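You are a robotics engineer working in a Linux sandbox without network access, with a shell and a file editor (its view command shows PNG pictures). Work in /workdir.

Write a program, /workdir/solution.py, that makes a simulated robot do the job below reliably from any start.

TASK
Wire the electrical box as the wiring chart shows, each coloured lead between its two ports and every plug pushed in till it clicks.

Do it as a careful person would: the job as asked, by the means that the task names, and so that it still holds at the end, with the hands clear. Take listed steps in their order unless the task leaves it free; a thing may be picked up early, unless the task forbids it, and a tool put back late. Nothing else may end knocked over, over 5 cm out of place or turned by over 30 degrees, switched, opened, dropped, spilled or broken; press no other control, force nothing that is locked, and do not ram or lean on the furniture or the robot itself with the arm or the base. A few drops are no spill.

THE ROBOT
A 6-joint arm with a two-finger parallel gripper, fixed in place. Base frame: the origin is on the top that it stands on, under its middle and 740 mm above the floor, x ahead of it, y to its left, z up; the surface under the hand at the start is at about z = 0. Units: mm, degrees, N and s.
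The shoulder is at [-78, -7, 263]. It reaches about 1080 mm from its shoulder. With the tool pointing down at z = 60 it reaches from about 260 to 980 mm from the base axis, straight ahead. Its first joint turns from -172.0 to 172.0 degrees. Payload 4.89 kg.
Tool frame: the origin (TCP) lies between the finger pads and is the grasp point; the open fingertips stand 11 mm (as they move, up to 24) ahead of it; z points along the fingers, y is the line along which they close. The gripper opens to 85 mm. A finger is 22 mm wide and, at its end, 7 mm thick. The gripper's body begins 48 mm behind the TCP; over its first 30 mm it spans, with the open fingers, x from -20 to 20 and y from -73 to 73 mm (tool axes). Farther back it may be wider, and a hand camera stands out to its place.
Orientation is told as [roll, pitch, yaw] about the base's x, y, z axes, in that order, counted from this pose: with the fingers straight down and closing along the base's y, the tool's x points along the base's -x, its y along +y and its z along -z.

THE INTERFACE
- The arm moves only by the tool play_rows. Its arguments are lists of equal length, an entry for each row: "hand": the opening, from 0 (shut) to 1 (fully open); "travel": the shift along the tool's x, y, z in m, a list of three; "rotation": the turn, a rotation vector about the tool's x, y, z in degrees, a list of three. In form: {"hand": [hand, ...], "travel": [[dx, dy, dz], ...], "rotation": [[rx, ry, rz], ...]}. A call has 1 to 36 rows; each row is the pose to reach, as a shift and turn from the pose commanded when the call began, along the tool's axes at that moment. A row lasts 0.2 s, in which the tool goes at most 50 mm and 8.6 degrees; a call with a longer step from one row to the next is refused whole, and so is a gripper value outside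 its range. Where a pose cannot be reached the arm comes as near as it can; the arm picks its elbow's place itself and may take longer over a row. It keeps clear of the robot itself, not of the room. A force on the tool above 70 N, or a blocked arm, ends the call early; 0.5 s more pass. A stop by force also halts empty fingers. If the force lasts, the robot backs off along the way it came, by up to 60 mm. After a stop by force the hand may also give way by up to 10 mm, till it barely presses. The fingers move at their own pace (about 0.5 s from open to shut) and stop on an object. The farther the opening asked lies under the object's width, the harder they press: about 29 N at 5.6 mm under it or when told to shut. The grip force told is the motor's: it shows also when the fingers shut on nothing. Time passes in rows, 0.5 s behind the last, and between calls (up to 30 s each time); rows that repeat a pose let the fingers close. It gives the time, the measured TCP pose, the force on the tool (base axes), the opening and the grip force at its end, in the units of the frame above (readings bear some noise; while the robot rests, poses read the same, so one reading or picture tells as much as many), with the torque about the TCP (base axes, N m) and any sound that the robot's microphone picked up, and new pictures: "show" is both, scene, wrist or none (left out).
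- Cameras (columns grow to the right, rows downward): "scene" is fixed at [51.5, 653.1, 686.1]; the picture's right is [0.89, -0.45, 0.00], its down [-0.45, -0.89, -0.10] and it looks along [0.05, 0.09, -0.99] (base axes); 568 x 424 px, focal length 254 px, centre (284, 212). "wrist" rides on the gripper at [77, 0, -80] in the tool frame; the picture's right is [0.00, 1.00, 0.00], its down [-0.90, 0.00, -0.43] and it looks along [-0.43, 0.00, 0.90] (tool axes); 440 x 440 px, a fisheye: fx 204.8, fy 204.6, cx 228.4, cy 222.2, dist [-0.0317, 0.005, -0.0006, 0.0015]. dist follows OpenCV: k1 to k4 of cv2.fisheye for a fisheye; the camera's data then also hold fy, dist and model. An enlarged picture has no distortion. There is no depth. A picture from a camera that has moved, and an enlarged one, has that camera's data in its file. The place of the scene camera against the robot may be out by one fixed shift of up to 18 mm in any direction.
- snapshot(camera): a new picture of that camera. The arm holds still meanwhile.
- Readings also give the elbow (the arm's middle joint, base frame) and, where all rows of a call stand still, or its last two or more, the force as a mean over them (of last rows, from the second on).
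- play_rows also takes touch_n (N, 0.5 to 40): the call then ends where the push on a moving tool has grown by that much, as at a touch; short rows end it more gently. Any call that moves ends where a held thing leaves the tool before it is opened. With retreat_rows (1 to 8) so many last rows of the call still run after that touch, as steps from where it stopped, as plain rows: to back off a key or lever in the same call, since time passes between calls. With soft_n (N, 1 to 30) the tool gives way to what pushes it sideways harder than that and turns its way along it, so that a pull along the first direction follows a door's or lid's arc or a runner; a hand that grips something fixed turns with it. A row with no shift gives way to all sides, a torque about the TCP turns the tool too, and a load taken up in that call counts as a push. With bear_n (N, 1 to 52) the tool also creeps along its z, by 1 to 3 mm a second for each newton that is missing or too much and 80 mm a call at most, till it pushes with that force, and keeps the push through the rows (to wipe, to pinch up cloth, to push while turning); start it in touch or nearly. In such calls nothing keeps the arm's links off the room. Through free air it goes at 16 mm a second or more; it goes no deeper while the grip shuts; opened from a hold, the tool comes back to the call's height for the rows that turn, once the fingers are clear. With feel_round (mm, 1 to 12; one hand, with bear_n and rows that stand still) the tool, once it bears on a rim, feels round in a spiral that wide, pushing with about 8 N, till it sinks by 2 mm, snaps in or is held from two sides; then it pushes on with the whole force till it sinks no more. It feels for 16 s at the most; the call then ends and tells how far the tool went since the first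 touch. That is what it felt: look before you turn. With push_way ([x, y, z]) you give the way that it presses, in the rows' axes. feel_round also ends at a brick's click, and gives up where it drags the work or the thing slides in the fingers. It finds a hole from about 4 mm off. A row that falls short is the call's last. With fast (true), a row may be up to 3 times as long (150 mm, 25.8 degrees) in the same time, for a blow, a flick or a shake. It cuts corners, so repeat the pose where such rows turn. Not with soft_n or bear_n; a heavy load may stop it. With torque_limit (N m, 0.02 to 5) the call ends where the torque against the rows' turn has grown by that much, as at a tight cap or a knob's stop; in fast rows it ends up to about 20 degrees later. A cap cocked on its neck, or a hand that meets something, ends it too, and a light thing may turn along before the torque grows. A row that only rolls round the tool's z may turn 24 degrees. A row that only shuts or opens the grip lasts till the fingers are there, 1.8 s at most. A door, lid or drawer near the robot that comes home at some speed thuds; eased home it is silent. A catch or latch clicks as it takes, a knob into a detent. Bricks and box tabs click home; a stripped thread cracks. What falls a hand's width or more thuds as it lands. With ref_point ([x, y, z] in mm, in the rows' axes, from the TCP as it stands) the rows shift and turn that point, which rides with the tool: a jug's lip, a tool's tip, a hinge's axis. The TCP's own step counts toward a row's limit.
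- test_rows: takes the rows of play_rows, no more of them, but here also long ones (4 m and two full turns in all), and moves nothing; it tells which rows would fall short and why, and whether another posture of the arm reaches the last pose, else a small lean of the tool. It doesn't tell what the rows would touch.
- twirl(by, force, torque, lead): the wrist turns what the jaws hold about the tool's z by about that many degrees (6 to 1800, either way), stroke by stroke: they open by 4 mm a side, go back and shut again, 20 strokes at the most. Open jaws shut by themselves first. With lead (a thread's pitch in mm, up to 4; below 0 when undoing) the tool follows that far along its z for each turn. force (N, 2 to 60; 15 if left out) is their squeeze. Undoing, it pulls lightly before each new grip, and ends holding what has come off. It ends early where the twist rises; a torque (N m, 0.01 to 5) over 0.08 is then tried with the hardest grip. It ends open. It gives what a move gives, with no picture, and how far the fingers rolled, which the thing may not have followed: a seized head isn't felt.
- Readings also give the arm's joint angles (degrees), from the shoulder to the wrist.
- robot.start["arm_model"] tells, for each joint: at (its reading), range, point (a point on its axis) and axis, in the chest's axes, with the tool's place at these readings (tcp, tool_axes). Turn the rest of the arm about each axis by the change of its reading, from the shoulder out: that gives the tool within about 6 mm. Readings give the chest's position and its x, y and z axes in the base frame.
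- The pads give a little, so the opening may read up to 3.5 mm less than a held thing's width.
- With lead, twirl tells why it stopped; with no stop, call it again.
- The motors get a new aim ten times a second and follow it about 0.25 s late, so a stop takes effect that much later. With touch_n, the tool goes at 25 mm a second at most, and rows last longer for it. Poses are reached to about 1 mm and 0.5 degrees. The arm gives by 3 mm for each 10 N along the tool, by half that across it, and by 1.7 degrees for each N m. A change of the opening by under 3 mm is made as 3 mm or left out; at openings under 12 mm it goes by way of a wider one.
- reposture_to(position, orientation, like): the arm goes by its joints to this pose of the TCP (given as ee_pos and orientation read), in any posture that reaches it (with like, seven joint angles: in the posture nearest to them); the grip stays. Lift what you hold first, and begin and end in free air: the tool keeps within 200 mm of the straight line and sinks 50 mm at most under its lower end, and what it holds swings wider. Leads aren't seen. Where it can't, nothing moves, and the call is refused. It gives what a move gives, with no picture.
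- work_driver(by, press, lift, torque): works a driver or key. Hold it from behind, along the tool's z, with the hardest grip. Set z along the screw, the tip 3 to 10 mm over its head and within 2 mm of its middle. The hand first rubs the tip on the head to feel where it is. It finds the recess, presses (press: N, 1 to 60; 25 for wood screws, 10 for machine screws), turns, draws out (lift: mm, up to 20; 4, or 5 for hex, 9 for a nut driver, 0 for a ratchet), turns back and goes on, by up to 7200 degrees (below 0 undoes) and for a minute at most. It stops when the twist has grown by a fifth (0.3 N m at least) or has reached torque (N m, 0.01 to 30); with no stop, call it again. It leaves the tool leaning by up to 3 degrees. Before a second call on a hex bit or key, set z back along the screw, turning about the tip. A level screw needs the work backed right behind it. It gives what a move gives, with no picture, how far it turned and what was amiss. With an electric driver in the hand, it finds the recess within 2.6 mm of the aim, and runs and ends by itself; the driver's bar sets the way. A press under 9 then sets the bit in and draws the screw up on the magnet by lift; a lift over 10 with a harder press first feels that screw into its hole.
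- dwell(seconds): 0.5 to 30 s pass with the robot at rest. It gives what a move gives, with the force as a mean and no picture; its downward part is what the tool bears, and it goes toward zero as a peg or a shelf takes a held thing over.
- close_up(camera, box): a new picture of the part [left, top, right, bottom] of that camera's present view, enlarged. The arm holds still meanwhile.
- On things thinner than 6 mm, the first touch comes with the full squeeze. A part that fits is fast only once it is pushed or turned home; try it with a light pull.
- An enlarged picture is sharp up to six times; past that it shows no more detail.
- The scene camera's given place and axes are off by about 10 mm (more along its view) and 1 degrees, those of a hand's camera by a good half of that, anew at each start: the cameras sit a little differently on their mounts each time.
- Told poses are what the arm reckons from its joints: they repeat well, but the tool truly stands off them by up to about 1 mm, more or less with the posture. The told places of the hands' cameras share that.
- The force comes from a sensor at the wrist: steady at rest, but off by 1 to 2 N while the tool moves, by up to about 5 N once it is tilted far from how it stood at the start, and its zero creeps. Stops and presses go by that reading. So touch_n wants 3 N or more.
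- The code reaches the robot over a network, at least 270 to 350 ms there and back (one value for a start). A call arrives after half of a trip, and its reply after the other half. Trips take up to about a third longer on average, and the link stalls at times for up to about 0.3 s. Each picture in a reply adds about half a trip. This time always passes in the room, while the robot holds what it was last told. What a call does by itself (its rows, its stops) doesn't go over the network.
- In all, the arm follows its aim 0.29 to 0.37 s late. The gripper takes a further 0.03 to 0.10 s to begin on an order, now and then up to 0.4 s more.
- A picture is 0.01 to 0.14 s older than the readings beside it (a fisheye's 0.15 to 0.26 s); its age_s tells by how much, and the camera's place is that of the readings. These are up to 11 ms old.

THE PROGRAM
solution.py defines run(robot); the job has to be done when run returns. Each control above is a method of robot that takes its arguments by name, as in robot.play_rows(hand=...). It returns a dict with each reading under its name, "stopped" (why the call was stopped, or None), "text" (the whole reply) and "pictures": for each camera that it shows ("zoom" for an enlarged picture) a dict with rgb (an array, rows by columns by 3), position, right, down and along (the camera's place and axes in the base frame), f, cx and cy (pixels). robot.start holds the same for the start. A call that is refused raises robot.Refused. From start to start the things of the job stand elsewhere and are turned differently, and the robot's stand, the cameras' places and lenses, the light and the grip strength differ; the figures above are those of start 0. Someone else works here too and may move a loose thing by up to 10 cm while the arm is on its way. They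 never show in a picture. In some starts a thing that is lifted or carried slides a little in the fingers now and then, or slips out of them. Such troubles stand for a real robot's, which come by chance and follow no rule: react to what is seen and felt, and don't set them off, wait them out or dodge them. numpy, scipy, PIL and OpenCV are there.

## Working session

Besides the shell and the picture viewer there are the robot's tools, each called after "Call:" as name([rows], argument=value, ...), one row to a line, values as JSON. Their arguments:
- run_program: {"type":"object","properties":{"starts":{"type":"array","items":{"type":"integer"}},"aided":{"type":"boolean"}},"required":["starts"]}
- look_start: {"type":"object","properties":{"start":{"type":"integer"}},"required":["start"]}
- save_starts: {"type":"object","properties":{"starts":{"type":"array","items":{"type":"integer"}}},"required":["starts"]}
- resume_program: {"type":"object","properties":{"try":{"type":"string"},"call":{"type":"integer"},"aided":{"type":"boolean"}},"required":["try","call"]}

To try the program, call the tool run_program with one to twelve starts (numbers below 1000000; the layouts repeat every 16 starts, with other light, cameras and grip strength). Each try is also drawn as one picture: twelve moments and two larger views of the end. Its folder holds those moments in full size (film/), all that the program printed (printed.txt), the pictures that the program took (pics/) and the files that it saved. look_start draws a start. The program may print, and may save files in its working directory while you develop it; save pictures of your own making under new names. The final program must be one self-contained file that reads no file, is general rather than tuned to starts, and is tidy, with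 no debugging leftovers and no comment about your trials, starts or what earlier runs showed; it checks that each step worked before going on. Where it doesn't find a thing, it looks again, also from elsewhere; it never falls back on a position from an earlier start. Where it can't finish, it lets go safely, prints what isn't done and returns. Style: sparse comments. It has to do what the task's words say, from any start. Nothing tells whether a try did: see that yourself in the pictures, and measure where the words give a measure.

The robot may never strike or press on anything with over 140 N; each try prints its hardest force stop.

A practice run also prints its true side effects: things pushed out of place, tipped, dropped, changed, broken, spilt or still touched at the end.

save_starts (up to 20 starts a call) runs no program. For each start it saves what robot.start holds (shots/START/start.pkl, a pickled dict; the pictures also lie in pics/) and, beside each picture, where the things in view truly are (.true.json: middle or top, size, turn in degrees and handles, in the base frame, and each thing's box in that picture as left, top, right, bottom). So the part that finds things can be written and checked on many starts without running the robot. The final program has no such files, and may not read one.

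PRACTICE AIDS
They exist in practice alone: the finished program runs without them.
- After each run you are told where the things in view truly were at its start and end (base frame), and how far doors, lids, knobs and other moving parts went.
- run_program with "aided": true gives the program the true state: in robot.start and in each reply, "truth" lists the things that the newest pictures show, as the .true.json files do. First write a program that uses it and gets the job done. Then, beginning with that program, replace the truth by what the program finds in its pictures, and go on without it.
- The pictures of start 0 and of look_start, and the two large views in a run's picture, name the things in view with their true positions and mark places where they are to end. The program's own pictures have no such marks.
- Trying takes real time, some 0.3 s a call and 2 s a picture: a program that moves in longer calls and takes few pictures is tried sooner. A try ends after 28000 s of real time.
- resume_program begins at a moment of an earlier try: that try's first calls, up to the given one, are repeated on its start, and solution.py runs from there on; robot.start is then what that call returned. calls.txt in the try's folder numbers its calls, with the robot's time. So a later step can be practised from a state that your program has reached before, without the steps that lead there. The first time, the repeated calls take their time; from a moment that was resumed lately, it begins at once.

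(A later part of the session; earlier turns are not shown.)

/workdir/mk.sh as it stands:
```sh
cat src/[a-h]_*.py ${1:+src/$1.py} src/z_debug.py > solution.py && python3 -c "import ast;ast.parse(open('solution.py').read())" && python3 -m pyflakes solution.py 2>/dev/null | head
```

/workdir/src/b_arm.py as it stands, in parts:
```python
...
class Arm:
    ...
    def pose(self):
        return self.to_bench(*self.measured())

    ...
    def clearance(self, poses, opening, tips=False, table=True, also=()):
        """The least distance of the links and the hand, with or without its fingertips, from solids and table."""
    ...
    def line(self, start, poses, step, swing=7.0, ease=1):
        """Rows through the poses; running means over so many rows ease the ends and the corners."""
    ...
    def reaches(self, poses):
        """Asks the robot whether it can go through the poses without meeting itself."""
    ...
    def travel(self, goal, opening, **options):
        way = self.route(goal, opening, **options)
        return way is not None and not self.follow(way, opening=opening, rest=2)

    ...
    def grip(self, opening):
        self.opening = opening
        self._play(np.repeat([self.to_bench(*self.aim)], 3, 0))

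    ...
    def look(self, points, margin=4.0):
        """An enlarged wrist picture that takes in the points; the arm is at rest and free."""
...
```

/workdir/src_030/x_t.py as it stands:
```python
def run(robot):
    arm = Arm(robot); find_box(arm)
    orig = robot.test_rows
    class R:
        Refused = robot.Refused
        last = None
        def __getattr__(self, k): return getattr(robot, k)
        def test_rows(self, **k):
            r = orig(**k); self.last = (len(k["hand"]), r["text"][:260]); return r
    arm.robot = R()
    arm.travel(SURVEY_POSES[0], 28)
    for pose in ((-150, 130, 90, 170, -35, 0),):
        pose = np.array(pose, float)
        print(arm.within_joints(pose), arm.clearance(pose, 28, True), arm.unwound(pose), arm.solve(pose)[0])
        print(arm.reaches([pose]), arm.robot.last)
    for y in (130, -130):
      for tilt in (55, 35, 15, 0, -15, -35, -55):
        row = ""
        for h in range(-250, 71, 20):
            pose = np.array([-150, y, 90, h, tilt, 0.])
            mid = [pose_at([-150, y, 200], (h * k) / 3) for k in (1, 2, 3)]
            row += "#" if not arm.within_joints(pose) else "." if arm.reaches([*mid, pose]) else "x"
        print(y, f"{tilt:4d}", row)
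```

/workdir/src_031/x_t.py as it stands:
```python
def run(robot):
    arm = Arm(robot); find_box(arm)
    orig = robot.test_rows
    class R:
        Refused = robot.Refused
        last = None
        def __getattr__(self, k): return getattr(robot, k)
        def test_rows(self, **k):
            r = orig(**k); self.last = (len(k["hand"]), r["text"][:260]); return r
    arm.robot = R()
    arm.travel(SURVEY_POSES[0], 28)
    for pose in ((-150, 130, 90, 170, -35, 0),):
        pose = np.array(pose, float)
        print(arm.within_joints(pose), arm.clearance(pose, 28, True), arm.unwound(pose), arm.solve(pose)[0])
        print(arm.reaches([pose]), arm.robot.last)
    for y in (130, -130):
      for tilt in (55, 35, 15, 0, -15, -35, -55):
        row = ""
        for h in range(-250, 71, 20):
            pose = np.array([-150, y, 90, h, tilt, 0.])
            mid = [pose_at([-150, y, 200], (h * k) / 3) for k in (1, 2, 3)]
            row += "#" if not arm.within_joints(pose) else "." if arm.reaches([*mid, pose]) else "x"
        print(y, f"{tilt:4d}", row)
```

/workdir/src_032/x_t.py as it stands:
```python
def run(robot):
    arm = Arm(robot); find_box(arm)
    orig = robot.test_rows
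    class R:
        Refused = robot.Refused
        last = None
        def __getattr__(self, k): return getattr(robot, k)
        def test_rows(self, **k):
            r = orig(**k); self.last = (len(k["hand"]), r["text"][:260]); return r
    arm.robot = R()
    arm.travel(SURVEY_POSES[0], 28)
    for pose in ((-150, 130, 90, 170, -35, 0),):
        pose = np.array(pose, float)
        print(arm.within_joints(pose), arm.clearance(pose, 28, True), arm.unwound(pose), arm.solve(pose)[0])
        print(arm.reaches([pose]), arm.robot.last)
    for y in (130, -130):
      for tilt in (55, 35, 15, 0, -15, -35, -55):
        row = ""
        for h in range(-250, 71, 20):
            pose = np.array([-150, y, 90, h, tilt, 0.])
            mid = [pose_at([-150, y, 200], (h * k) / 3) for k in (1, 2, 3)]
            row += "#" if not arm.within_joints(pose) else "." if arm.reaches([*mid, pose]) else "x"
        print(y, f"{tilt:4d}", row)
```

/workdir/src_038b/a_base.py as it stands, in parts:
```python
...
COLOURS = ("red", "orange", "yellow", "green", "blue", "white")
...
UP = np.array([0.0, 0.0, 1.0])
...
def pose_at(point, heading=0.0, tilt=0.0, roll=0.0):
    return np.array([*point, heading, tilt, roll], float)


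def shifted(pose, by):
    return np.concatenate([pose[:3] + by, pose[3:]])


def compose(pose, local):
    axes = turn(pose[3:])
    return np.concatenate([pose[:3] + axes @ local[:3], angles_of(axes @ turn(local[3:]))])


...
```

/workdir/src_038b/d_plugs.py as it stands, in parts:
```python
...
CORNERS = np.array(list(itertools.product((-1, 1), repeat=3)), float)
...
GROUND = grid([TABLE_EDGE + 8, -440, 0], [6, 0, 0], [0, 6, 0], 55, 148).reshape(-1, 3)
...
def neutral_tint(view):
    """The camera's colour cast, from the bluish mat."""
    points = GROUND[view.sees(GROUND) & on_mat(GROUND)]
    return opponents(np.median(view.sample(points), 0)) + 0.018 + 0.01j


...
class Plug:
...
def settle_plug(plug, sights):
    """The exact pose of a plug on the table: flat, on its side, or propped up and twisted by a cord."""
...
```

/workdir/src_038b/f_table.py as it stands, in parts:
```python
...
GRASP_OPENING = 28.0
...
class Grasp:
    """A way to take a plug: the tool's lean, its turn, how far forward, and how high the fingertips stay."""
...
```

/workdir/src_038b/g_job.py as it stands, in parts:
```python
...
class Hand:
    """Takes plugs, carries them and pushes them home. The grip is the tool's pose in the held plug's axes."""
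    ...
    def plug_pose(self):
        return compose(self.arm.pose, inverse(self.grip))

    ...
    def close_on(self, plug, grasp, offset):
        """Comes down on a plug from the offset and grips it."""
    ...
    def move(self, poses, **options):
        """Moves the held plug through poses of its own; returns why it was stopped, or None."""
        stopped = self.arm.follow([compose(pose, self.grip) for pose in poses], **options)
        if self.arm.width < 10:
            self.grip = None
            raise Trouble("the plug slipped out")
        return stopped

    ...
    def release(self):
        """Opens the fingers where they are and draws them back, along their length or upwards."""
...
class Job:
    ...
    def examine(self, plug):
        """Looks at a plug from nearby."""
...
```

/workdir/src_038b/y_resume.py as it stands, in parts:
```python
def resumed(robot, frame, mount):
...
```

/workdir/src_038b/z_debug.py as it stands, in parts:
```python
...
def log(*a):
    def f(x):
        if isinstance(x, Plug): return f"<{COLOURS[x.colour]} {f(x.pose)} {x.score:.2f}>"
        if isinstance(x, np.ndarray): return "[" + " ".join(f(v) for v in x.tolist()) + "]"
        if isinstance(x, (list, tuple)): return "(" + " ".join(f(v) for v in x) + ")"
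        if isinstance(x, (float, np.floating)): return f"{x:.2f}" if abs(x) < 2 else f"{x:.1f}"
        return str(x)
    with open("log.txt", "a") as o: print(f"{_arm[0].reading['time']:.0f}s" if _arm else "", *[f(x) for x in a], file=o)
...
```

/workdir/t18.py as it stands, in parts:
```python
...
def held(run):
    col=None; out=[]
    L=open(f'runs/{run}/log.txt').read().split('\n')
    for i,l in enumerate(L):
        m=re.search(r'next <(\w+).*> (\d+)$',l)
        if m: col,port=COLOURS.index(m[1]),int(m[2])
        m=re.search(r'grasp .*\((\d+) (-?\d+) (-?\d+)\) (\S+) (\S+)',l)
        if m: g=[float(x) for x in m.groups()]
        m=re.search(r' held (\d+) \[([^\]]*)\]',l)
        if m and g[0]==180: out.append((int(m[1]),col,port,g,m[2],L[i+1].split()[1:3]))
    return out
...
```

```bash
cd /workdir; cat src/d_plugs.py; cat t17.py sv.py
```

```text
# ---------------------------------------------------------------- seeing plugs

CORNERS = np.array(list(itertools.product((-1, 1), repeat=3)), float)
RING = np.array([[0, math.cos(a), math.sin(a)] for a in np.arange(12) * math.pi / 6])
PARTS = {"body": np.concatenate([CORNERS * (BODY - 1.5 * (1 - np.eye(3)[i])) for i in range(3)]),
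         "nose": CORNERS * NOSE + [BODY[0] + NOSE[0], 0, 0],
         "cone": np.concatenate([RING * 3.75 + [-BODY[0], 0, 0], RING * 2.9 + [-BODY[0] - 6.7, 0, 0]])}
GROUND = grid([TABLE_EDGE + 8, -440, 0], [6, 0, 0], [0, 6, 0], 55, 148).reshape(-1, 3)
TABLE_GAIN = 0.38
CELL = 1.5
HEADINGS = np.arange(-180.0, 180.0, 10.0)


def on_mat(points, margin=0.0):
    return (np.abs(points[..., 0] - MAT_MIDDLE) < MAT_HALF[0] + margin) & (np.abs(points[..., 1]) < MAT_HALF[1] + margin)


def opponents(rgb):
    r, g, b = np.moveaxis(np.log(rgb + 12.0), -1, 0)
    return (r - (g + b) / 2) + 0.866j * (g - b)


def neutral_tint(view):
    """The camera's colour cast, from the bluish mat."""
    points = GROUND[view.sees(GROUND) & on_mat(GROUND)]
    return opponents(np.median(view.sample(points), 0)) + 0.018 + 0.01j


class Sight:
    """A view taken apart into brightness and the colours of the leads."""

    def __init__(self, view, tint):
        self.view = view
        rgb = cv2.GaussianBlur(view.rgb.astype(np.float32), (0, 0), 0.6)
        colour = opponents(rgb) - tint
        off_hue = np.abs(wrap(np.angle(colour, deg=True)[..., None] - HUES))
        self.chroma = np.abs(colour).astype(np.float32)
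        self.kind = np.where(off_hue.min(2) < 30, off_hue.argmin(2), -1)
        self.light = np.log(rgb.max(2) + 12)
        ground = GROUND[view.sees(GROUND)]
        levels = view.sample(ground, self.light) - TABLE_GAIN * ~on_mat(ground) if len(ground) > 20 else self.light
        self.mat_light = float(np.median(levels))

    def mask(self, colour):
        if colour == WHITE:
            return ramp(self.chroma, 0.16, 0.09) * ramp(self.light - self.mat_light, 0.1, 0.28)
        return ramp(self.chroma, 0.07, 0.15) * (self.kind == colour)

    def leads(self, points, hidden=()):
        """For each colour, how surely a lead shows at the points; white is told only from the dark mat."""
        shown = np.ones(self.light.shape, np.float32)
        for plug in hidden:
            plug.paint(self.view, shown, 0, 3)
        masks = np.array([self.view.sample(points, self.mask(colour) * shown) for colour in range(len(COLOURS))])
        masks[WHITE] *= on_mat(points, -6)
        return masks * self.view.sees(points)

    def cores(self, points):
        """False on a map's cells where colour has only bled from a lead nearby."""
        chroma = self.view.sample(points, self.chroma)
        return (chroma > 0.6 * cv2.dilate(chroma, np.ones((9, 9)))) | (self.view.sample(points, self.mask(WHITE)) > 0.5)

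    def tone(self, colour):
        """Falls at the outline of a plug of this colour."""
        if colour == WHITE:
            return self.light - 1.5 * np.clip(self.chroma - 0.08, 0, 0.3)
        return np.sqrt(self.chroma * (self.kind == colour) + np.float32(0.1))


class Plug:
    def __init__(self, colour, pose, score=0.0):
        self.colour, self.pose, self.score = colour, np.array(pose, float), score
        self.place, self.heading, self.axes = self.pose[:3], self.pose[3], turn(self.pose[3:])
        roll = wrap(2 * self.pose[5]) / 2
        self.on_side = abs(roll) > 65
        self.half_width, self.half_height = BODY[[2, 1]] if self.on_side else BODY[1:]
        askew = roll - math.copysign(90, roll) * self.on_side
        propped = self.place[2] > self.half_height + 1.8 or abs(self.pose[4]) > 5
        height = max(self.place[2], self.half_height + BODY[0] * abs(self.axes[2, 0])) if propped else self.half_height
        lean = np.interp(abs(askew), (12, 12.1, 20, 44, 60), (0, 12, 20, 20, 34))
        self.upright = pose_at([*self.place[:2], height], wrap(self.heading), self.pose[4] * propped, math.copysign(lean, askew))

    def points(self, local):
        return self.place + np.asarray(local, float) @ self.axes.T

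    def hull(self, view, part="body"):
        return cv2.convexHull(view.project(self.points(PARTS[part])).astype(np.float32))

    def paint(self, view, image, value, grow=0):
        for part in PARTS:
            hull = self.hull(view, part).round().astype(np.int32)
            cv2.fillConvexPoly(image, hull, value)
            cv2.polylines(image, [hull], True, value, 2 * grow + 1)

    def outline(self, view):
        """Points of the plug on its visible outline, their outward normals in the picture, and which are dark."""
        camera = (view.place - self.place) @ self.axes
        hulls = {part: self.hull(view, part) for part in PARTS}
        in_front = {"nose": camera[0] > BODY[0], "cone": camera[0] < -BODY[0]}
        hiders = {"body": [part for part in in_front if in_front[part]],
                  "nose": [] if in_front["nose"] else ["body"], "cone": [] if in_front["cone"] else ["body"]}
        points, normals, dark = [], [], []
        for part, corners in PARTS.items():
            uv = view.project(self.points(corners))
            ring = cv2.convexHull(uv.astype(np.float32), returnPoints=False)[:, 0]
            lengths = np.linalg.norm(uv[np.roll(ring, -1)] - uv[ring], axis=1)
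            ends = np.cumsum(lengths)
            for at in (np.arange(count := 48 if part == "body" else 14) + 0.5) / count * ends[-1]:
                k = int(np.searchsorted(ends, at))
                a, b, share = ring[k], ring[(k + 1) % len(ring)], 1 - (ends[k] - at) / lengths[k]
                pixel, (du, dv) = uv[a] + share * (uv[b] - uv[a]), (uv[b] - uv[a]) / lengths[k]
                if all(cv2.pointPolygonTest(hulls[other], tuple(pixel), False) < 0 for other in hiders[part]):
                    points.append(corners[a] + share * (corners[b] - corners[a]))
                    normals.append(np.array([dv, -du]) * np.sign(np.dot([dv, -du], pixel - uv.mean(0))))
                    dark.append(part != "body")
        return np.array(points), np.array(normals), np.array(dark)


def outline_scorer(plug, sight, blur):
    """A function that rates poses near the plug's by the contrast along the outline, blurred over so many mm."""
    view = sight.view
    points, normals, dark = plug.outline(view)
    across = np.linalg.norm(np.ptp(view.project(plug.place + view.axes[:, :2].T * [[0.7], [-0.7]]), axis=0)) / 1.4
    reach = max(blur * across, 0.9)
    layers = cv2.GaussianBlur(np.dstack([sight.tone(plug.colour), -sight.light]), (0, 0), 0.5 * reach)
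    layer = dark.astype(int)
    either_way = 0.6 if plug.colour == WHITE else 0.0

    def score(poses):
        uv = view.project(poses[:, None, :3] + points @ turn(poses[:, 3:]).transpose(0, 2, 1))
        drop = (pixels(layers, uv - reach * normals) - pixels(layers, uv + reach * normals))[:, np.arange(len(layer)), layer]
        drop = np.maximum(drop, -either_way * drop * ~dark)
        return np.mean(drop / (drop + np.where(dark, 0.35, 0.2)), 1)
    return score


def strain(poses, likely, freedom):
    return 0.012 * np.log1p(np.sum(((poses - likely) / freedom) ** 2, -1))


def fit_plug(plug, sights, spread, blurs=(1.6, 0.8, 0.4), rest=None):
    """Moves a plug till its outline fits the pictures; rest draws it to a pose that it is likely to have."""
    noise = np.random.default_rng(0)
    spread = np.array(spread, float)
    step = np.diag(spread)
    for blur in blurs:
        scorers = [outline_scorer(plug, sight, blur) for sight in sights]
        pose = plug.pose
        for _ in range(5):
            moves = noise.standard_normal((110, 6)) @ step
            moves[0] = 0
            poses = pose + np.concatenate([moves[:, :3] @ turn([plug.heading, 0, 0]).T, moves[:, 3:]], 1)
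            scores = np.mean([scorer(poses) for scorer in scorers], 0)
            best = np.argsort((0 if rest is None else strain(poses, *rest)) - scores)[:16]
            pose = poses[best[:8]].mean(0)
            values, vectors = np.linalg.eigh(0.7 * moves[best].T @ moves[best] / len(best) + 0.2 * step.T @ step)
            step = (vectors * np.sqrt(np.maximum(values, 0))).T
        plug = Plug(plug.colour, pose, float(np.mean([scorer(pose[None]) for scorer in scorers])))
        step = np.linalg.qr(np.concatenate([step, np.diag(0.12 * blur * spread)]))[1]
    return plug


@functools.cache
def plug_kernels():
    """For each heading, the kernels that pick out a plug's body, its surroundings, and its dark ends."""
    offsets = grid([-36, -36, 0], [CELL, 0, 0], [0, CELL, 0], 49, 49).reshape(-1, 3)
    x, y, _ = np.moveaxis(offsets @ turn([[heading, 0, 0] for heading in HEADINGS]), -1, 0)

    def zone(at_x, half_x, at_y, half_y):
        weights = ramp(half_x - np.abs(x - at_x), -0.7, 0.7) * ramp(half_y - np.abs(np.abs(y) - at_y), -0.7, 0.7)
        return (weights / weights.sum(1, keepdims=True)).astype(np.float32).T
    nose, cord = zone(22, 4, 0, 5), zone(-29, 4, 0, 1.8)
    ends = 0.5 * zone(-20, 2.5, 0, 2.5) + 0.25 * nose - 0.25 * cord - 0.3 * zone(-22, 4, 8, 3) - 0.2 * zone(23, 4, 12, 3)
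    return zone(0, 15, 0, 7), 0.15 * cord - 0.2 * nose - 0.2 * zone(0, 14, 14, 3), ends


def find_plugs(sight, colour, low, high, seated, solids):
    """The loose plugs of a colour that lie between two corners on the table, best first."""
    view, low = sight.view, np.array(low, float) - 36
    points = grid([*low, 11], [CELL, 0, 0], [0, CELL, 0], *((np.array(high) + 36 - low) / CELL).astype(int))
    free = np.ones(sight.light.shape, np.float32)
    for plug in seated:
        plug.paint(view, free, 0, 2)
    valid = view.sees(points) * view.sample(points, free) * np.all([solid.distance(points - [8, 0, 0]) > 0 for solid in solids], 0)
    body = (view.sample(points, sight.mask(colour)) * valid).astype(np.float32)
    hollows = cv2.morphologyEx(view.sample(points, sight.light), cv2.MORPH_BLACKHAT, np.ones((11, 11)))
    dark = (ramp(hollows, 0.1, 0.55) * valid).astype(np.float32)
    likely = (cv2.blur(body, (9, 9)) > 0.55) & (cv2.dilate(dark, np.ones((33, 33))) > 0.3)
    v, u = np.nonzero(likely[24:-24, 24:-24])
    if not len(v):
        return []
    body, dark = (sliding_window_view(layer, (49, 49))[v, u].reshape(len(v), -1) for layer in (body, dark))
    inner, around, ends = plug_kernels()
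    match = (body @ inner) ** 2 * (0.45 + body @ around + dark @ ends)
    places, found = points[v + 24, u + 24] - 4 * UP, []
    while match.max() > 0.45 and len(found) < 8:
        k, first = np.unravel_index(match.argmax(), match.shape)
        gaps = np.linalg.norm(places - places[k], axis=1)
        for way in (first, (first + len(HEADINGS) // 2) % len(HEADINGS)):
            plug = fit_plug(Plug(colour, pose_at(places[k], HEADINGS[way])), [sight], (2.5, 2.5, 0, 6, 0, 0), (1.6, 0.8))
            plug.score += 0.5 * match[gaps < 4, way].max()
            found.append(plug)
        match[gaps < 14] = 0
    return distinct(found)


def distinct(plugs):
    """Leaves out the plugs that claim a part of a better one."""
    spine = [[x, 0, 0] for x in (-20, -8, 0, 8, 21)]
    kept = []
    for plug in sorted(plugs, key=lambda p: -p.score):
        if all(np.linalg.norm(plug.points(spine)[:, None] - other.points(spine), axis=2).min() > 7.5 for other in kept):
            kept.append(plug)
    return kept


def settle_plug(plug, sights):
    """The exact pose of a plug on the table: flat, on its side, or propped up and twisted by a cord."""
    fits = []
    for roll, height, freedom in ((0, BODY[2], 1), (90, BODY[1], 1), (30, 13, 2.5), (-30, 13, 2.5), (65, 13, 2.5), (-65, 13, 2.5)):
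        start = pose_at([*plug.place[:2], height], plug.heading, 8 * (1 - freedom), roll)
        rest = start, np.array([1e3, 1e3, 1.0, 1e3, 3.0, 5.0]) * freedom ** 2
        fit = fit_plug(Plug(plug.colour, start), sights, (2, 2, 0, 4, 0, 0), (1.6, 0.7))
        fit = fit_plug(fit, sights, (1.5, 1, 1.5 * freedom, 2, 4 * freedom, 6 * freedom), (1.2, 0.6, 0.35), rest)
        fits.append((fit.score - 0.015 * (freedom - 1), fit))
    return max(fits, key=lambda pair: pair[0])[1]
from off import *
from dump import sheet
items=[]
for a in sys.argv[1:]:
    run,ks=a.split(':')
    for k in eval(ks+','):
        v=look(run,k); items.append((f'{run[-2:]} {k} {v.time:.0f}s',cv2.resize(v.rgb,(340,340),interpolation=cv2.INTER_AREA)))
sheet(items,'v/t.png',4,1)
"""python3 sv.py run first count  -> rectified survey maps"""
from off import *
from dump import sheet
import re,sys
def surveys(run):
    out=[]
    for l in open(glob.glob(f'/workdir/runs/{run}*')[0]+'/log.txt'):
        m=re.match(r'(\d+)s survey (\d+)',l)
        if m: out.append((int(m[1]),int(m[2])))
    return out
def mosaic(run,n,sc=0.6,ylim=440):
    P=grid([40,ylim,3],[0,-1/sc,0],[-1/sc,0,0],int(2*ylim*sc),int(440*sc))
    im=np.zeros(P.shape,np.uint8)
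    for k in (0,2,1):
        v=look(run,n+k); s=v.sees(P)
        if k==1: s&=np.abs(P[...,1])<165
        im[s]=v.sample(P)[s]
    return im
if __name__=='__main__':
    run=sys.argv[1]; S=surveys(run)
    idx=eval(sys.argv[2]) if len(sys.argv)>2 else range(len(S))
    sc=float(sys.argv[3]) if len(sys.argv)>3 else 0.5
    sheet([(f'{k}: {S[k][0]}s',mosaic(run,S[k][1],sc)) for k in idx if k<len(S)],'v/t.png',int(1400/(880*sc)),1)
```

```bash
cd /workdir; cat src/z_debug.py; for f in runs/0[234]*/log.txt; do n=$(grep -c "width 1[345]\." $f); if [ $n -gt 0 ]; then echo "$f $(grep ' width \| SEATED\|STAGED' $f | awk '{if($2=="width") printf "%s ", $3; else if ($2=="SEATED") printf "| "; else printf "~ "}' | sed 's/18\.[0-9] | /./g; s/17\.[0-9] | /./g')"; fi; done; awk '$2>566 && $2<590' runs/042_start138/calls.txt
```

```text
import pickle as _pk
_n = [0]
def log(*a):
    def f(x):
        if isinstance(x, Plug): return f"<{COLOURS[x.colour]} {f(x.pose)} {x.score:.2f}>"
        if isinstance(x, np.ndarray): return "[" + " ".join(f(v) for v in x.tolist()) + "]"
        if isinstance(x, (list, tuple)): return "(" + " ".join(f(v) for v in x) + ")"
        if isinstance(x, (float, np.floating)): return f"{x:.2f}" if abs(x) < 2 else f"{x:.1f}"
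        return str(x)
    with open("log.txt", "a") as o: print(f"{_arm[0].reading['time']:.0f}s" if _arm else "", *[f(x) for x in a], file=o)
_arm = []
_init = Arm.__init__
def _new(self, robot):
    _init(self, robot); _arm.append(self)
Arm.__init__ = _new
_look = Arm.look
def _keep(self, *a, **k):
    v = _look(self, *a, **k); _n[0] += 1
    _pk.dump(dict(picture=v.picture, frame=self.frame.values, mount=self.mount, pose=self.pose, time=self.reading["time"]), open(f"look{_n[0]:03d}.pkl", "wb"))
    v.number = _n[0]
    return v
Arm.look = _keep

_play = Arm._play
def _told(self, rows, **k):
    s = _play(self, rows, **k)
    if s and "touch_n" not in k: log("STOP", s[:60], rows[-1], self.pose, self.force)
    return s
Arm._play = _told
runs/021_start22/log.txt .....18.0 ~ 18.0 ~ ...18.0 ~ 18.0 ~ .14.0 ~ .14.0 ~ 14.0 ~ ..
runs/022_start19/log.txt ..17.9 .18.4 ~ 18.9 ~ .17.9 17.9 .17.9 17.9 17.9 17.9 ~ .14.0 ~ ..17.9 ~ ...
runs/025_start16/log.txt ....17.9 ...14.0 ~ 14.0 ~ ...14.0 ~ 14.0 ~ 14.0 ~ 14.0 ~ 14.0 ~ 14.0 ~ 14.0 ~ 17.9 .17.9 ..
runs/025_start22/log.txt ...18.0 ~ 18.0 ~ ......18.0 ~ .14.0 ~ 14.0 ~ 14.0 ~ ..18.0 
runs/025_start25/log.txt .........14.0 ~ .
runs/028_start20/log.txt ......13.9 ~ .....
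runs/028_start22/log.txt .....18.0 ~ 18.0 ~ ..18.8 ~ ...14.0 ~ 14.0 ~ ..
runs/028_start25/log.txt ...........14.0 ~ .
runs/029_start48/log.txt .......18.4 ~ ...14.0 ~ 14.0 ~ 14.4 ~ 18.8 14.4 ~ 14.0 ~ 14.0 ~ 18.0 ~ 14.0 ~ 14.8 ~ 0.00 0.00 18.4 ~ 0.00 18.0 ~ 14.0 ~ 
runs/029_start50/log.txt ...18.0 ~ .18.0 18.0 ~ .18.0 ~ 13.9 ~ .......
runs/029_start51/log.txt ...18.1 .18.1 ~ .18.1 18.1 ~ .....14.1 ~ 14.1 ~ 18.1 ~ ..
runs/029_start54/log.txt ...18.0 ~ ....18.0 ...13.9 ~ 14.4 ~ .
runs/029_start56/log.txt ........18.9 ~ ...14.1 ~ 14.4 ~ .
runs/030_start48/log.txt .......14.0 ~ ...18.0 ~ ..
runs/030_start54/log.txt ...18.0 ..18.0 ~ 13.9 ~ ..18.0 ~ .....
runs/030_start61/log.txt .....13.9 ~ 13.9 ~ 0.00 13.9 ~ 13.9 ~ 0.00 ...13.9 ~ 14.3 ~ ...14.3 ~ 14.3 ~ 13.9 ~ 13.9 ~ .13.9 ~ 13.9 ~ 13.9 ~ 13.9 ~ 13.9 ~ 13.9 ~ 
runs/031_start66/log.txt ...17.9 ~ 14.0 ~ 17.9 ~ ..17.9 ~ .......
runs/031_start67/log.txt ..18.0 ..18.0 ~ 13.9 ~ 18.0 ~ 18.0 ~ 17.7 .13.9 ~ 13.9 ~ .....
runs/031_start68/log.txt ....17.9 .15.1 ..17.9 ~ ...17.9 14.0 ~ 14.0 ~ 0.00 17.9 14.0 ~ 14.0 ~ 14.0 ~ 14.0 ~ 17.9 17.9 ~ 17.9 ~ .17.9 17.9 
runs/031_start70/log.txt ..19.8 ~ ...17.9 ~ 17.9 ~ ...17.9 17.9 .14.1 ~ .14.1 ~ 14.1 ~ 14.1 ~ 0.00 19.8 0.00 0.00 .
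runs/032_start86/log.txt .....18.1 ~ ...18.1 ~ 18.1 ~ 18.1 ~ 18.1 ~ 18.1 ~ 18.1 ~ 18.1 ~ 18.5 ~ 14.4 ~ 15.5 ~ 15.2 ~ 18.1 ...
runs/032_start93/log.txt .....17.9 ~ ....17.9 ~ ..0.00 14.0 ~ 14.0 ~ 0.00 14.0 ~ .
runs/033_start19/log.txt ....17.9 ~ 14.0 ~ 14.0 ~ 19.1 ~ .17.9 ~ .
runs/034_start102/log.txt .....18.0 ~ 14.0 ~ 14.0 ~ 14.0 ~ 14.0 ~ 14.4 ~ .
runs/038_start116/log.txt .....18.1 18.1 ~ ......14.1 ~ .
runs/042_start132/log.txt ....18.4 ~ 14.0 ~ 14.0 ~ .14.0 ~ 14.0 ~ .....18.0 ~ ..
runs/042_start138/log.txt ....17.9 ~ .17.9 ~ 14.0 ~ 14.0 ~ 14.0 ~ 14.0 ~ 14.0 ~ 14.0 ~ 14.0 ~ 14.0 ~ 14.0 ~ 14.0 ~ 3.2 14.0 ~ 14.0 ~ 14.0 ~ 17.9 ~ .18.9 ~ 14.5 ~ 14.0 ~ 19.6 ~ .14.0 ~ 14.0 ~ 14.0 ~ 14.0 ~ 14.0 ~ 14.0 ~ .19.6 ~ 14.0 ~ 14.0 ~ 14.0 ~ 14.0 ~ 14.0 ~ 14.0 ~ 14.0 ~ 14.0 ~ 14.0 14.0 ~ 14.0 ~ 17.9 ~ 18.4 ~ 14.0 ~ 14.0 ~ 14.0 ~ 19.1 ~ 14.0 ~ 14.0 ~ .14.0 ~ 14.0 ~ 
330 568.0 s play_rows
331 569.7 s play_rows
332 570.1 s test_rows
333 570.4 s test_rows
334 572.2 s play_rows
335 575.1 s play_rows
336 575.5 s test_rows
337 578.3 s play_rows
338 580.2 s play_rows
339 582.0 s play_rows
340 584.2 s play_rows
341 584.6 s test_rows
342 588.6 s play_rows
343 588.9 s close_up
344 589.4 s close_up
345 589.9 s test_rows
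```

```bash
cd /workdir; cat src/x_t.py; python3 t17.py 042_start138:82,89,96,103,110,117,124,131,138,145,152,159
```

```text
def resumed(robot, frame):
    class R:
        def __getattr__(self, k): return getattr(robot, k)
    r = R(); r.start = dict(robot.start)
    r.start["pictures"] = {"wrist": dict(rgb=np.zeros((440, 440, 3)), position=[0, 0, 0], right=[1, 0, 0], down=[0, 1, 0], along=[0, 0, 1], f=200, cx=220, cy=220)}
    r.start["arm_model"] = {'range': [[-170.0, 170.0], [-95.0, 112.0], [0.0, 0.0], [2.0, 164.0], [-66.0, 273.0], [-170.0, 170.0], [-175.0, 175.0]], 'point': [[60.0, 0.0, 0.0], [-77.8, -6.7, 0.0], [-77.8, -6.7, 0.0], [46.7, 128.8, 404.9], [28.1, 512.8, 328.5], [-98.7, 506.7, 328.5], [-103.6, 606.7, 228.6]], 'axis': [[0.0, 0.0, 1.0], [-0.9988, -0.0485, 0.0], [0.0, 0.0, 0.0], [-0.9988, -0.0485, 0.0], [0.9988, 0.0485, 0.0], [0.0485, -0.9988, -0.001], [0.0001, 0.001, -1.0]], 'tcp': [-103.6, 606.8, 86.6]}
    r.start["chest position"] = [0.0, 0.0, 263.1]
    arm = Arm(r); arm.frame = Frame(*frame); arm.solids = list(FURNITURE)
    return arm


def run(robot):
    arm = resumed(robot, (219.6, 599.8, 0.38, 0.08))
    arm.opening = 0
    grip = compose(inverse(pose_at((-213, -30, 390))), arm.pose)
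    y = -160
    def go(path, step, ease):
        arm.follow([compose(pose_at((p[0], y + p[1], p[2]), p[3]), grip) for p in path], step=step, ease=ease)
    def tell():
        t = robot.snapshot(camera="scene")["truth"]
        t = t["things"] if isinstance(t, dict) else t
        t = [((np.array(th["centre"]) - arm.frame.origin - [0, y, 0]).round().astype(int).tolist(), round(wrap(th.get("yaw") + 90))) for th in t if "green plug" in th["name"]]
        return min(t, key=lambda p: p[0][0])
    sweep = [(-152, -22, 230, -15), (-116, -85, 165, -25), (-100, -25, 70, -10), (-44, 0, 47.5, 0)]
    V = {"V1": (-203, [(-203, 130, 300, 0)]), "V2": (-203, [(-203, 100, 300, 0)]), "V3": (-203, [(-195, 85, 280, 0)]), "V4": (-203, [(-203, 70, 260, 0)]), "V0": (-213, None)}
    for k in range(3):
        for name, (x, land) in V.items():
            go([(x, 130, 390, 0)], 22, 5)
            if land:
                go(land, 15, 3)
                mid = tell()
                go(sweep, 25, 5)
            else:
                mid = None
                go([(-209, 122, 324, 0)] + sweep, 25, 5)
            print(name, mid, tell())
            go([(-120, 0, 150, 0), (-190, 100, 280, 0)], 30, 3)
            go([(-190, 100, 390, 0)], 8, 2)
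```

View /workdir/v/t.png

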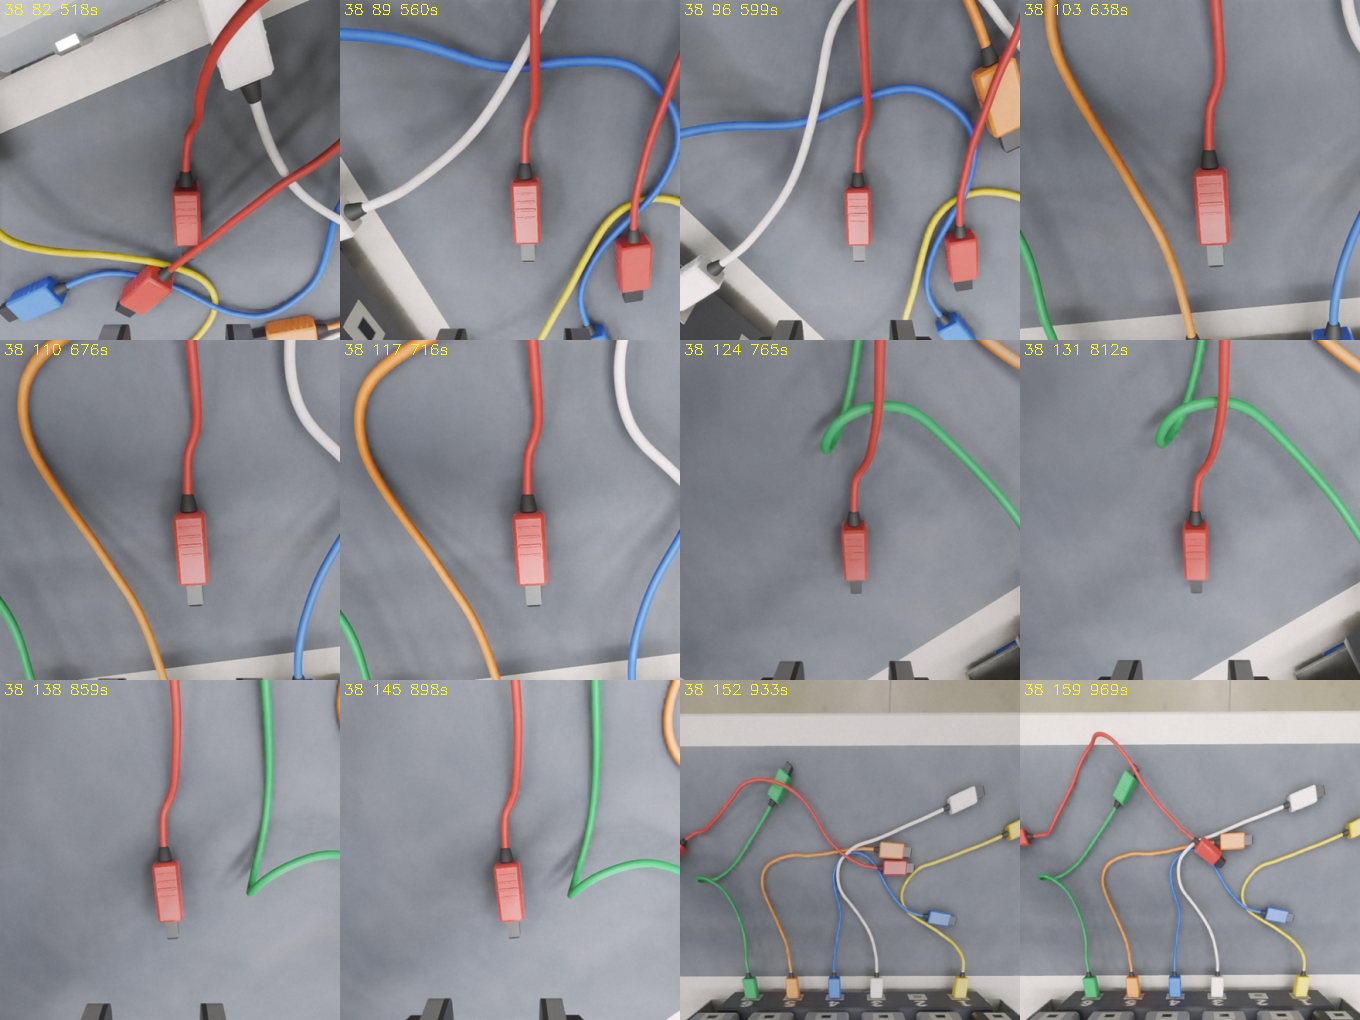

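```bash
cd /workdir; cat src/y_resume.py; for r in 042_start138 042_start132 034_start102 030_start61 031_start70 032_start93; do echo $r; grep "CAL\|chart" runs/$r/log.txt; grep -B5 "width 1[34]\." runs/$r/log.txt | grep "next\|width" | head -8 | cut -c1-100 ; done
```

```text
def resumed(robot, frame, mount):
    class R:
        def __getattr__(self, k): return getattr(robot, k)
    r = R(); r.start = dict(robot.start)
    r.start["pictures"] = robot.snapshot(camera="wrist")["pictures"]
    if "ee_pos" not in r.start: r.start.update({k: v for k, v in robot.dwell(seconds=0.5).items() if k != "pictures"})
    r.start["arm_model"] = {'range': [[-170.0, 170.0], [-95.0, 112.0], [0.0, 0.0], [2.0, 164.0], [-66.0, 273.0], [-170.0, 170.0], [-175.0, 175.0]], 'point': [[60.0, 0.0, 0.0], [-77.8, -6.7, 0.0], [-77.8, -6.7, 0.0], [46.7, 128.8, 404.9], [28.1, 512.8, 328.5], [-98.7, 506.7, 328.5], [-103.6, 606.7, 228.6]], 'axis': [[0.0, 0.0, 1.0], [-0.9988, -0.0485, 0.0], [0.0, 0.0, 0.0], [-0.9988, -0.0485, 0.0], [0.9988, 0.0485, 0.0], [0.0485, -0.9988, -0.001], [0.0001, 0.001, -1.0]], 'tcp': [-103.6, 606.8, 86.6]}
    r.start["chest position"] = [0.0, 0.0, 263.1]
    arm = Arm(r); arm.frame = Frame(*frame); arm.mount = np.array(mount); arm.solids = list(FURNITURE)
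    return arm
042_start138
44s CAL [339.8 -578.7 -0.11 -134.8] [5.3 -0.42 8.9 0.02 -0.14 0.34] 0.31
57s chart [1 6 4 11 0 8 5 9 3 7 2 10] [135.0 -472.0 95.0]
507s next <red [-86.9 80.3 7.0 159.4 0.00 0.00] 0.87> 1
528s width 14.0 [-0.21 -0.22 0.16 0.21 -0.20 0.00] [0.61 0.20 1.01]
553s next <red [-99.5 69.7 7.0 71.5 0.00 0.00] 0.96> 1
570s width 14.0 [0.12 0.38 0.37 0.02 -0.12 0.10] [0.69 0.14 0.22]
592s next <red [-106.8 60.5 7.0 56.4 0.00 0.00] 0.95> 1
608s width 14.0 [0.12 -0.20 -0.03 -0.06 -0.01 0.10] [-0.03 0.28 0.21]
631s next <red [-89.5 -81.5 7.0 -6.7 0.00 0.00] 1.00> 1
647s width 14.0 [-0.60 0.36 0.12 -0.03 -0.04 0.10] [-0.02 0.13 0.23]
042_start132
42s CAL [650.3 169.4 0.28 90.0] [-4.5 4.5 4.7 -0.59 0.21 0.31] 0.19
56s chart [1 6 4 11 0 8 5 9 3 7 2 10] [157.0 -470.0 95.0]
374s next <green [-119.7 -142.4 7.0 -4.3 0.00 0.00] 0.96> 5
391s width 14.0 [-0.12 -0.20 -0.43 0.05 -0.10 -0.10] [-0.07 0.17 0.62]
412s next <green [-110.2 -125.2 7.0 3.8 0.00 0.00] 0.97> 5
428s width 14.0 [0.37 -0.43 -0.03 -0.04 -0.10 -0.19] [0.52 -1.55 -0.76]
514s next <green [-174.8 -73.4 7.0 23.0 0.00 0.00] 0.91> 5
536s width 14.0 [-0.36 0.19 0.62 0.10 0.10 -0.10] [0.58 -0.67 0.32]
562s next <green [-173.5 -190.4 7.0 -5.1 0.00 0.00] 1.03> 5
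578s width 14.0 [0.10 0.09 -0.28 -0.02 0.20 0.00] [0.40 -0.90 -0.06]
034_start102
26s CAL [649.3 168.8 0.64 90.0] [-0.96 -2.5 -7.1 0.45 0.44 -0.27] 0.12
34s chart [1 6 4 11 0 8 5 9 3 7 2 10] [141.0 -486.0 95.0]
404s next <green [-105.9 -154.3 7.0 -43.1 0.00 0.00] 0.98> 5
421s width 14.0 [0.12 0.38 0.16 -0.07 0.10 -0.20] [0.31 -0.05 0.70]
440s next <green [-109.7 -179.1 7.0 -55.1 0.00 0.00] 0.91> 5
463s width 14.0 [-0.40 -0.22 -0.24 0.09 0.00 0.10] [0.20 -0.07 0.45]
488s next <green [-174.5 -199.1 7.0 -81.2 0.00 0.00] 0.92> 5
505s width 14.0 [0.82 0.20 -0.28 -0.25 -0.00 -0.00] [-0.05 0.39 0.60]
525s next <green [-202.5 -199.0 7.0 -83.2 0.00 0.00] 0.94> 5
542s width 14.0 [-0.37 -0.52 0.09 -0.12 0.06 -0.09] [-0.13 -0.23 0.26]
030_start61
26s CAL [218.5 600.0 0.19 0.02] [-1.85 5.8 -11.6 -0.33 0.06 -0.03] 0.13
34s chart [1 6 4 11 0 8 5 9 3 7 2 10] [81.0 -480.0 95.0]
343s next <orange [-56.6 -72.0 7.0 -26.8 0.00 0.00] 0.86> 4
358s width 13.9 [-0.03 -0.20 -0.57 -0.19 0.13 -0.15] [-0.46 -0.40 1.25]
380s next <orange [-118.9 -2.2 7.0 5.2 0.00 0.00] 0.98> 4
396s width 13.9 [-0.14 0.13 0.76 -0.33 0.29 0.02] [1.27 1.63 1.71]
444s next <orange [-121.1 -25.4 7.0 14.9 0.00 0.00] 0.94> 4
460s width 13.9 [-0.11 -0.12 0.05 0.47 -0.03 -0.21] [0.85 0.21 0.60]
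482s next <orange [-124.7 -16.5 7.0 5.3 0.00 0.00] 1.00> 4
503s width 13.9 [0.28 -0.32 0.11 0.26 0.05 -0.00] [1.30 0.51 0.51]
031_start70
27s CAL [651.6 168.7 0.51 90.0] [-0.11 -2.7 -11.4 0.35 0.30 0.47] 0.19
36s chart [1 6 4 11 0 8 5 9 3 7 2 10] [143.0 -486.0 95.0]
869s next <white [-186.4 -126.7 7.0 -0.99 0.00 0.00] 0.79> 10
885s width 14.1 [0.22 -0.33 0.42 -0.09 -0.01 0.10] [-0.23 0.29 -0.19]
1016s next <white [-225.9 -121.0 7.0 -56.7 0.00 0.00] 1.12> 10
1032s width 14.1 [0.36 -0.01 -0.24 0.00 0.19 0.24] [-0.50 1.31 -0.61]
1058s next <white [-242.1 -109.3 7.0 -69.3 0.00 0.00] 1.12> 10
1074s width 14.1 [0.23 0.34 0.02 -0.00 0.03 -0.01] [-0.62 0.70 -0.37]
1097s next <white [-205.0 -53.8 7.0 -57.0 0.00 0.00] 0.93> 10
1113s width 14.1 [-0.14 0.02 -0.31 0.22 0.10 0.00] [0.01 0.01 -0.16]
032_start93
26s CAL [219.3 599.1 0.65 -0.01] [2.4 1.49 -7.3 -0.26 0.45 -0.68] 0.15
35s chart [1 6 4 11 0 8 5 9 3 7 2 10] [81.0 -480.0 95.0]
921s next <green [-276.8 -139.0 7.0 114.8 0.00 0.00] 1.07> 9
939s width 14.0 [0.06 0.54 0.41 0.27 0.04 -0.19] [0.43 -0.65 -0.52]
964s next <green [-264.7 -47.9 7.0 104.7 0.00 0.00] 1.05> 9
981s width 14.0 [0.38 -0.67 0.01 0.24 -0.20 0.10] [0.09 -1.10 -0.30]
1040s next <green [-191.7 -14.3 7.0 67.9 0.00 0.00] 1.03> 9
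1063s width 14.0 [0.34 -0.11 -0.02 -0.02 0.26 -0.02] [0.04 0.34 0.13]
```

```bash
cd /workdir; cat > mkroll.py <<'E'
import sys,re,glob
run,t,variants=sys.argv[1],int(sys.argv[2]),sys.argv[3]
L=open(f'runs/{run}/log.txt').read()
cal=re.search(r'CAL \[([^\]]*)\] \[([^\]]*)\]',L)
m=re.search(rf'\n{t}s next <(\w+) \[([^\]]*)\]',L)
ex=int(re.search(r'\n(\d+)s examine',L[m.end():])[1])
calls=[l.split() for l in open(f'runs/{run}/calls.txt')]
call=[c[0] for c in calls if c[3]=='close_up' and abs(float(c[1])-ex)<1.6][0]
tup=lambda s:tuple(map(float,s.split()))
src=open('src/y_resume.py').read()+f'''

FRAME,MOUNT,COL,POSE={tup(cal[1])},{tup(cal[2])},COLOURS.index("{m[1]}"),{tup(m[2])}
VARIANTS={variants}
'''+open('src/x_roll_body.py').read()
open('src/x_roll.py','w').write(src)
print(run,'call',call)
E
cat > src/x_roll_body.py <<'E'

def run(robot):
    arm = resumed(robot, FRAME, MOUNT); arm.opening = GRASP_OPENING
    job = Job.__new__(Job); job.arm = arm; job.seated = {}; job.furniture = list(arm.solids)
    job.hand = hand = Hand(arm, neutral_tint(arm.look(GROUND)))
    plug = Plug(COL, POSE)
    for variant in VARIANTS + [None]:
        plug, sight = job.examine(plug)
        print("seen", plug.pose.round(), plug.on_side, round(plug.score, 2))
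        if not plug.on_side or variant is None:
            return
        for flip in (0, 180):
            grasp = Grasp(0, 0, flip, 0, 5.2)
            if arm.travel(shifted(grasp.pose(plug), 45 * UP), GRASP_OPENING, then=[grasp.pose(plug)]):
                break
        plug = settle_plug(plug, [sight, hand.look(plug.place + CORNERS * [30, 30, 7])])
        hand.close_on(plug, grasp, 45 * UP)
        at = lambda z, roll, pitch=0: pose_at([*plug.place[:2], z], plug.heading, pitch, roll)
        way = [at(30, 0)] + [at(*p) for p in variant]
        poses = [compose(p, hand.grip) for p in way]
        print(variant, "width", arm.width, "clear", round(arm.clearance(arm.line(poses[0], poses[1:], 15.0), 18)), "reach", arm.reaches(poses))
        if arm.clearance(arm.line(poses[0], poses[1:], 15.0), 18) < 0 or not arm.reaches(poses):
            hand.move([at(plug.place[2], 0)], step=10); hand.release(); continue
        for p in way[:-1]:
            hand.move([p], step=25, rest=3)
        hand.move([shifted(way[-1], 12 * UP)], step=15)
        print("touch", hand.move([way[-1]], step=4, touch_n=4, rest=2), hand.plug_pose.round())
        hand.look(plug.place + CORNERS * [60, 60, 30])
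        arm.grip(GRASP_OPENING)
        hand.look(plug.place + CORNERS * [60, 60, 30])
        hand.release()
        hand.look(plug.place + CORNERS * [60, 60, 30])
E
python3 mkroll.py 042_start138 670 "[[(22,52)],[(22,-52)],[(100,0),(100,90),(60,52),(22,52)],[(100,0),(100,-90),(60,-52),(22,-52)]]"; sh mk.sh x_roll
```

```text
042_start138 call 407
```

Call:
resume_program(try="042_start138", call=407)

```text
start 138: the program ran to its end; ended at 755 s after 58 calls; force stops 0; side effects: none; picture: runs/047_start138/film.png
truly, at the start (base frame, mm): green lead middle [557.0, -617.0, 3.0]; green plug middle [509.0, -713.0, 7.0], turned 140.0 degrees; green plug middle [470.0, -679.0, 7.0], turned 140.0 degrees; red lead middle [632.0, -415.0, 3.0]; red plug middle [571.0, -503.0, 7.0], turned 131.0 degrees; red plug middle [537.0, -463.0, 7.0], turned 131.0 degrees; orange lead middle [522.0, -501.0, 3.0]; orange plug middle [478.0, -601.0, 7.0], turned 136.0 degrees; orange plug middle [440.0, -565.0, 7.0], turned 136.0 degrees; yellow lead middle [377.0, -399.0, 3.0]; yellow plug middle [327.0, -493.0, 7.0], turned 138.0 degrees; yellow plug middle [288.0, -459.0, 7.0], turned 138.0 degrees; blue lead middle [255.0, -306.0, 3.0]; blue plug middle [208.0, -388.0, 7.0], turned 153.0 degrees; blue plug middle [161.0, -365.0, 7.0], turned 153.0 degrees; white lead middle [333.0, -160.0, 3.0]
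truly, at the end (base frame, mm): green lead middle [333.0, -351.0, 24.0]; green plug middle [234.0, -459.0, 40.0], turned 135.0 degrees; green plug middle [471.0, -323.0, 9.0], turned 72.0 degrees; red lead middle [479.0, -437.0, 17.0]; red plug middle [361.0, -464.0, 14.0], turned -138.0 degrees; red plug middle [529.0, -569.0, 7.0], turned 19.0 degrees; orange lead middle [390.0, -414.0, 11.0]; orange plug middle [519.0, -477.0, 7.0], turned -140.0 degrees; orange plug middle [280.0, -504.0, 40.0], turned 135.0 degrees; yellow lead middle [545.0, -571.0, 11.0]; yellow plug middle [686.0, -583.0, 7.0], turned -108.0 degrees; yellow plug middle [461.0, -685.0, 40.0], turned 135.0 degrees; blue lead middle [462.0, -524.0, 12.0]; blue plug middle [553.0, -635.0, 7.0], turned -132.0 degrees; blue plug middle [325.0, -550.0, 40.0], turned 135.0 degrees; white lead middle [473.0, -483.0, 14.0]
seen [-105.  -73.   18.    8.  -15.  -91.] True 0.44
[(22, 52)] width 14.0 clear 14 reach False
seen [-106.  -70.   18.  -12.   -3.   83.] True 0.44
[(22, -52)] width 14.0 clear -18 reach True
seen [-105.  -65.   19.    9.  -17.  -90.] True 0.44
solution.py:1677: UserWarning: Gimbal lock detected. Setting third angle to zero since it is not possible to uniquely determine all angles.
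  poses = [compose(p, hand.grip) for p in way]
[(100, 0), (100, 90), (60, 52), (22, 52)] width 14.0 clear -70 reach False
seen [-99. -67.   9.  -5.   0.  90.] True 0.41
[(100, 0), (100, -90), (60, -52), (22, -52)] width 14.0 clear -23 reach True
seen [-104.  -66.   18.   12.  -16.  -90.] True 0.44
```

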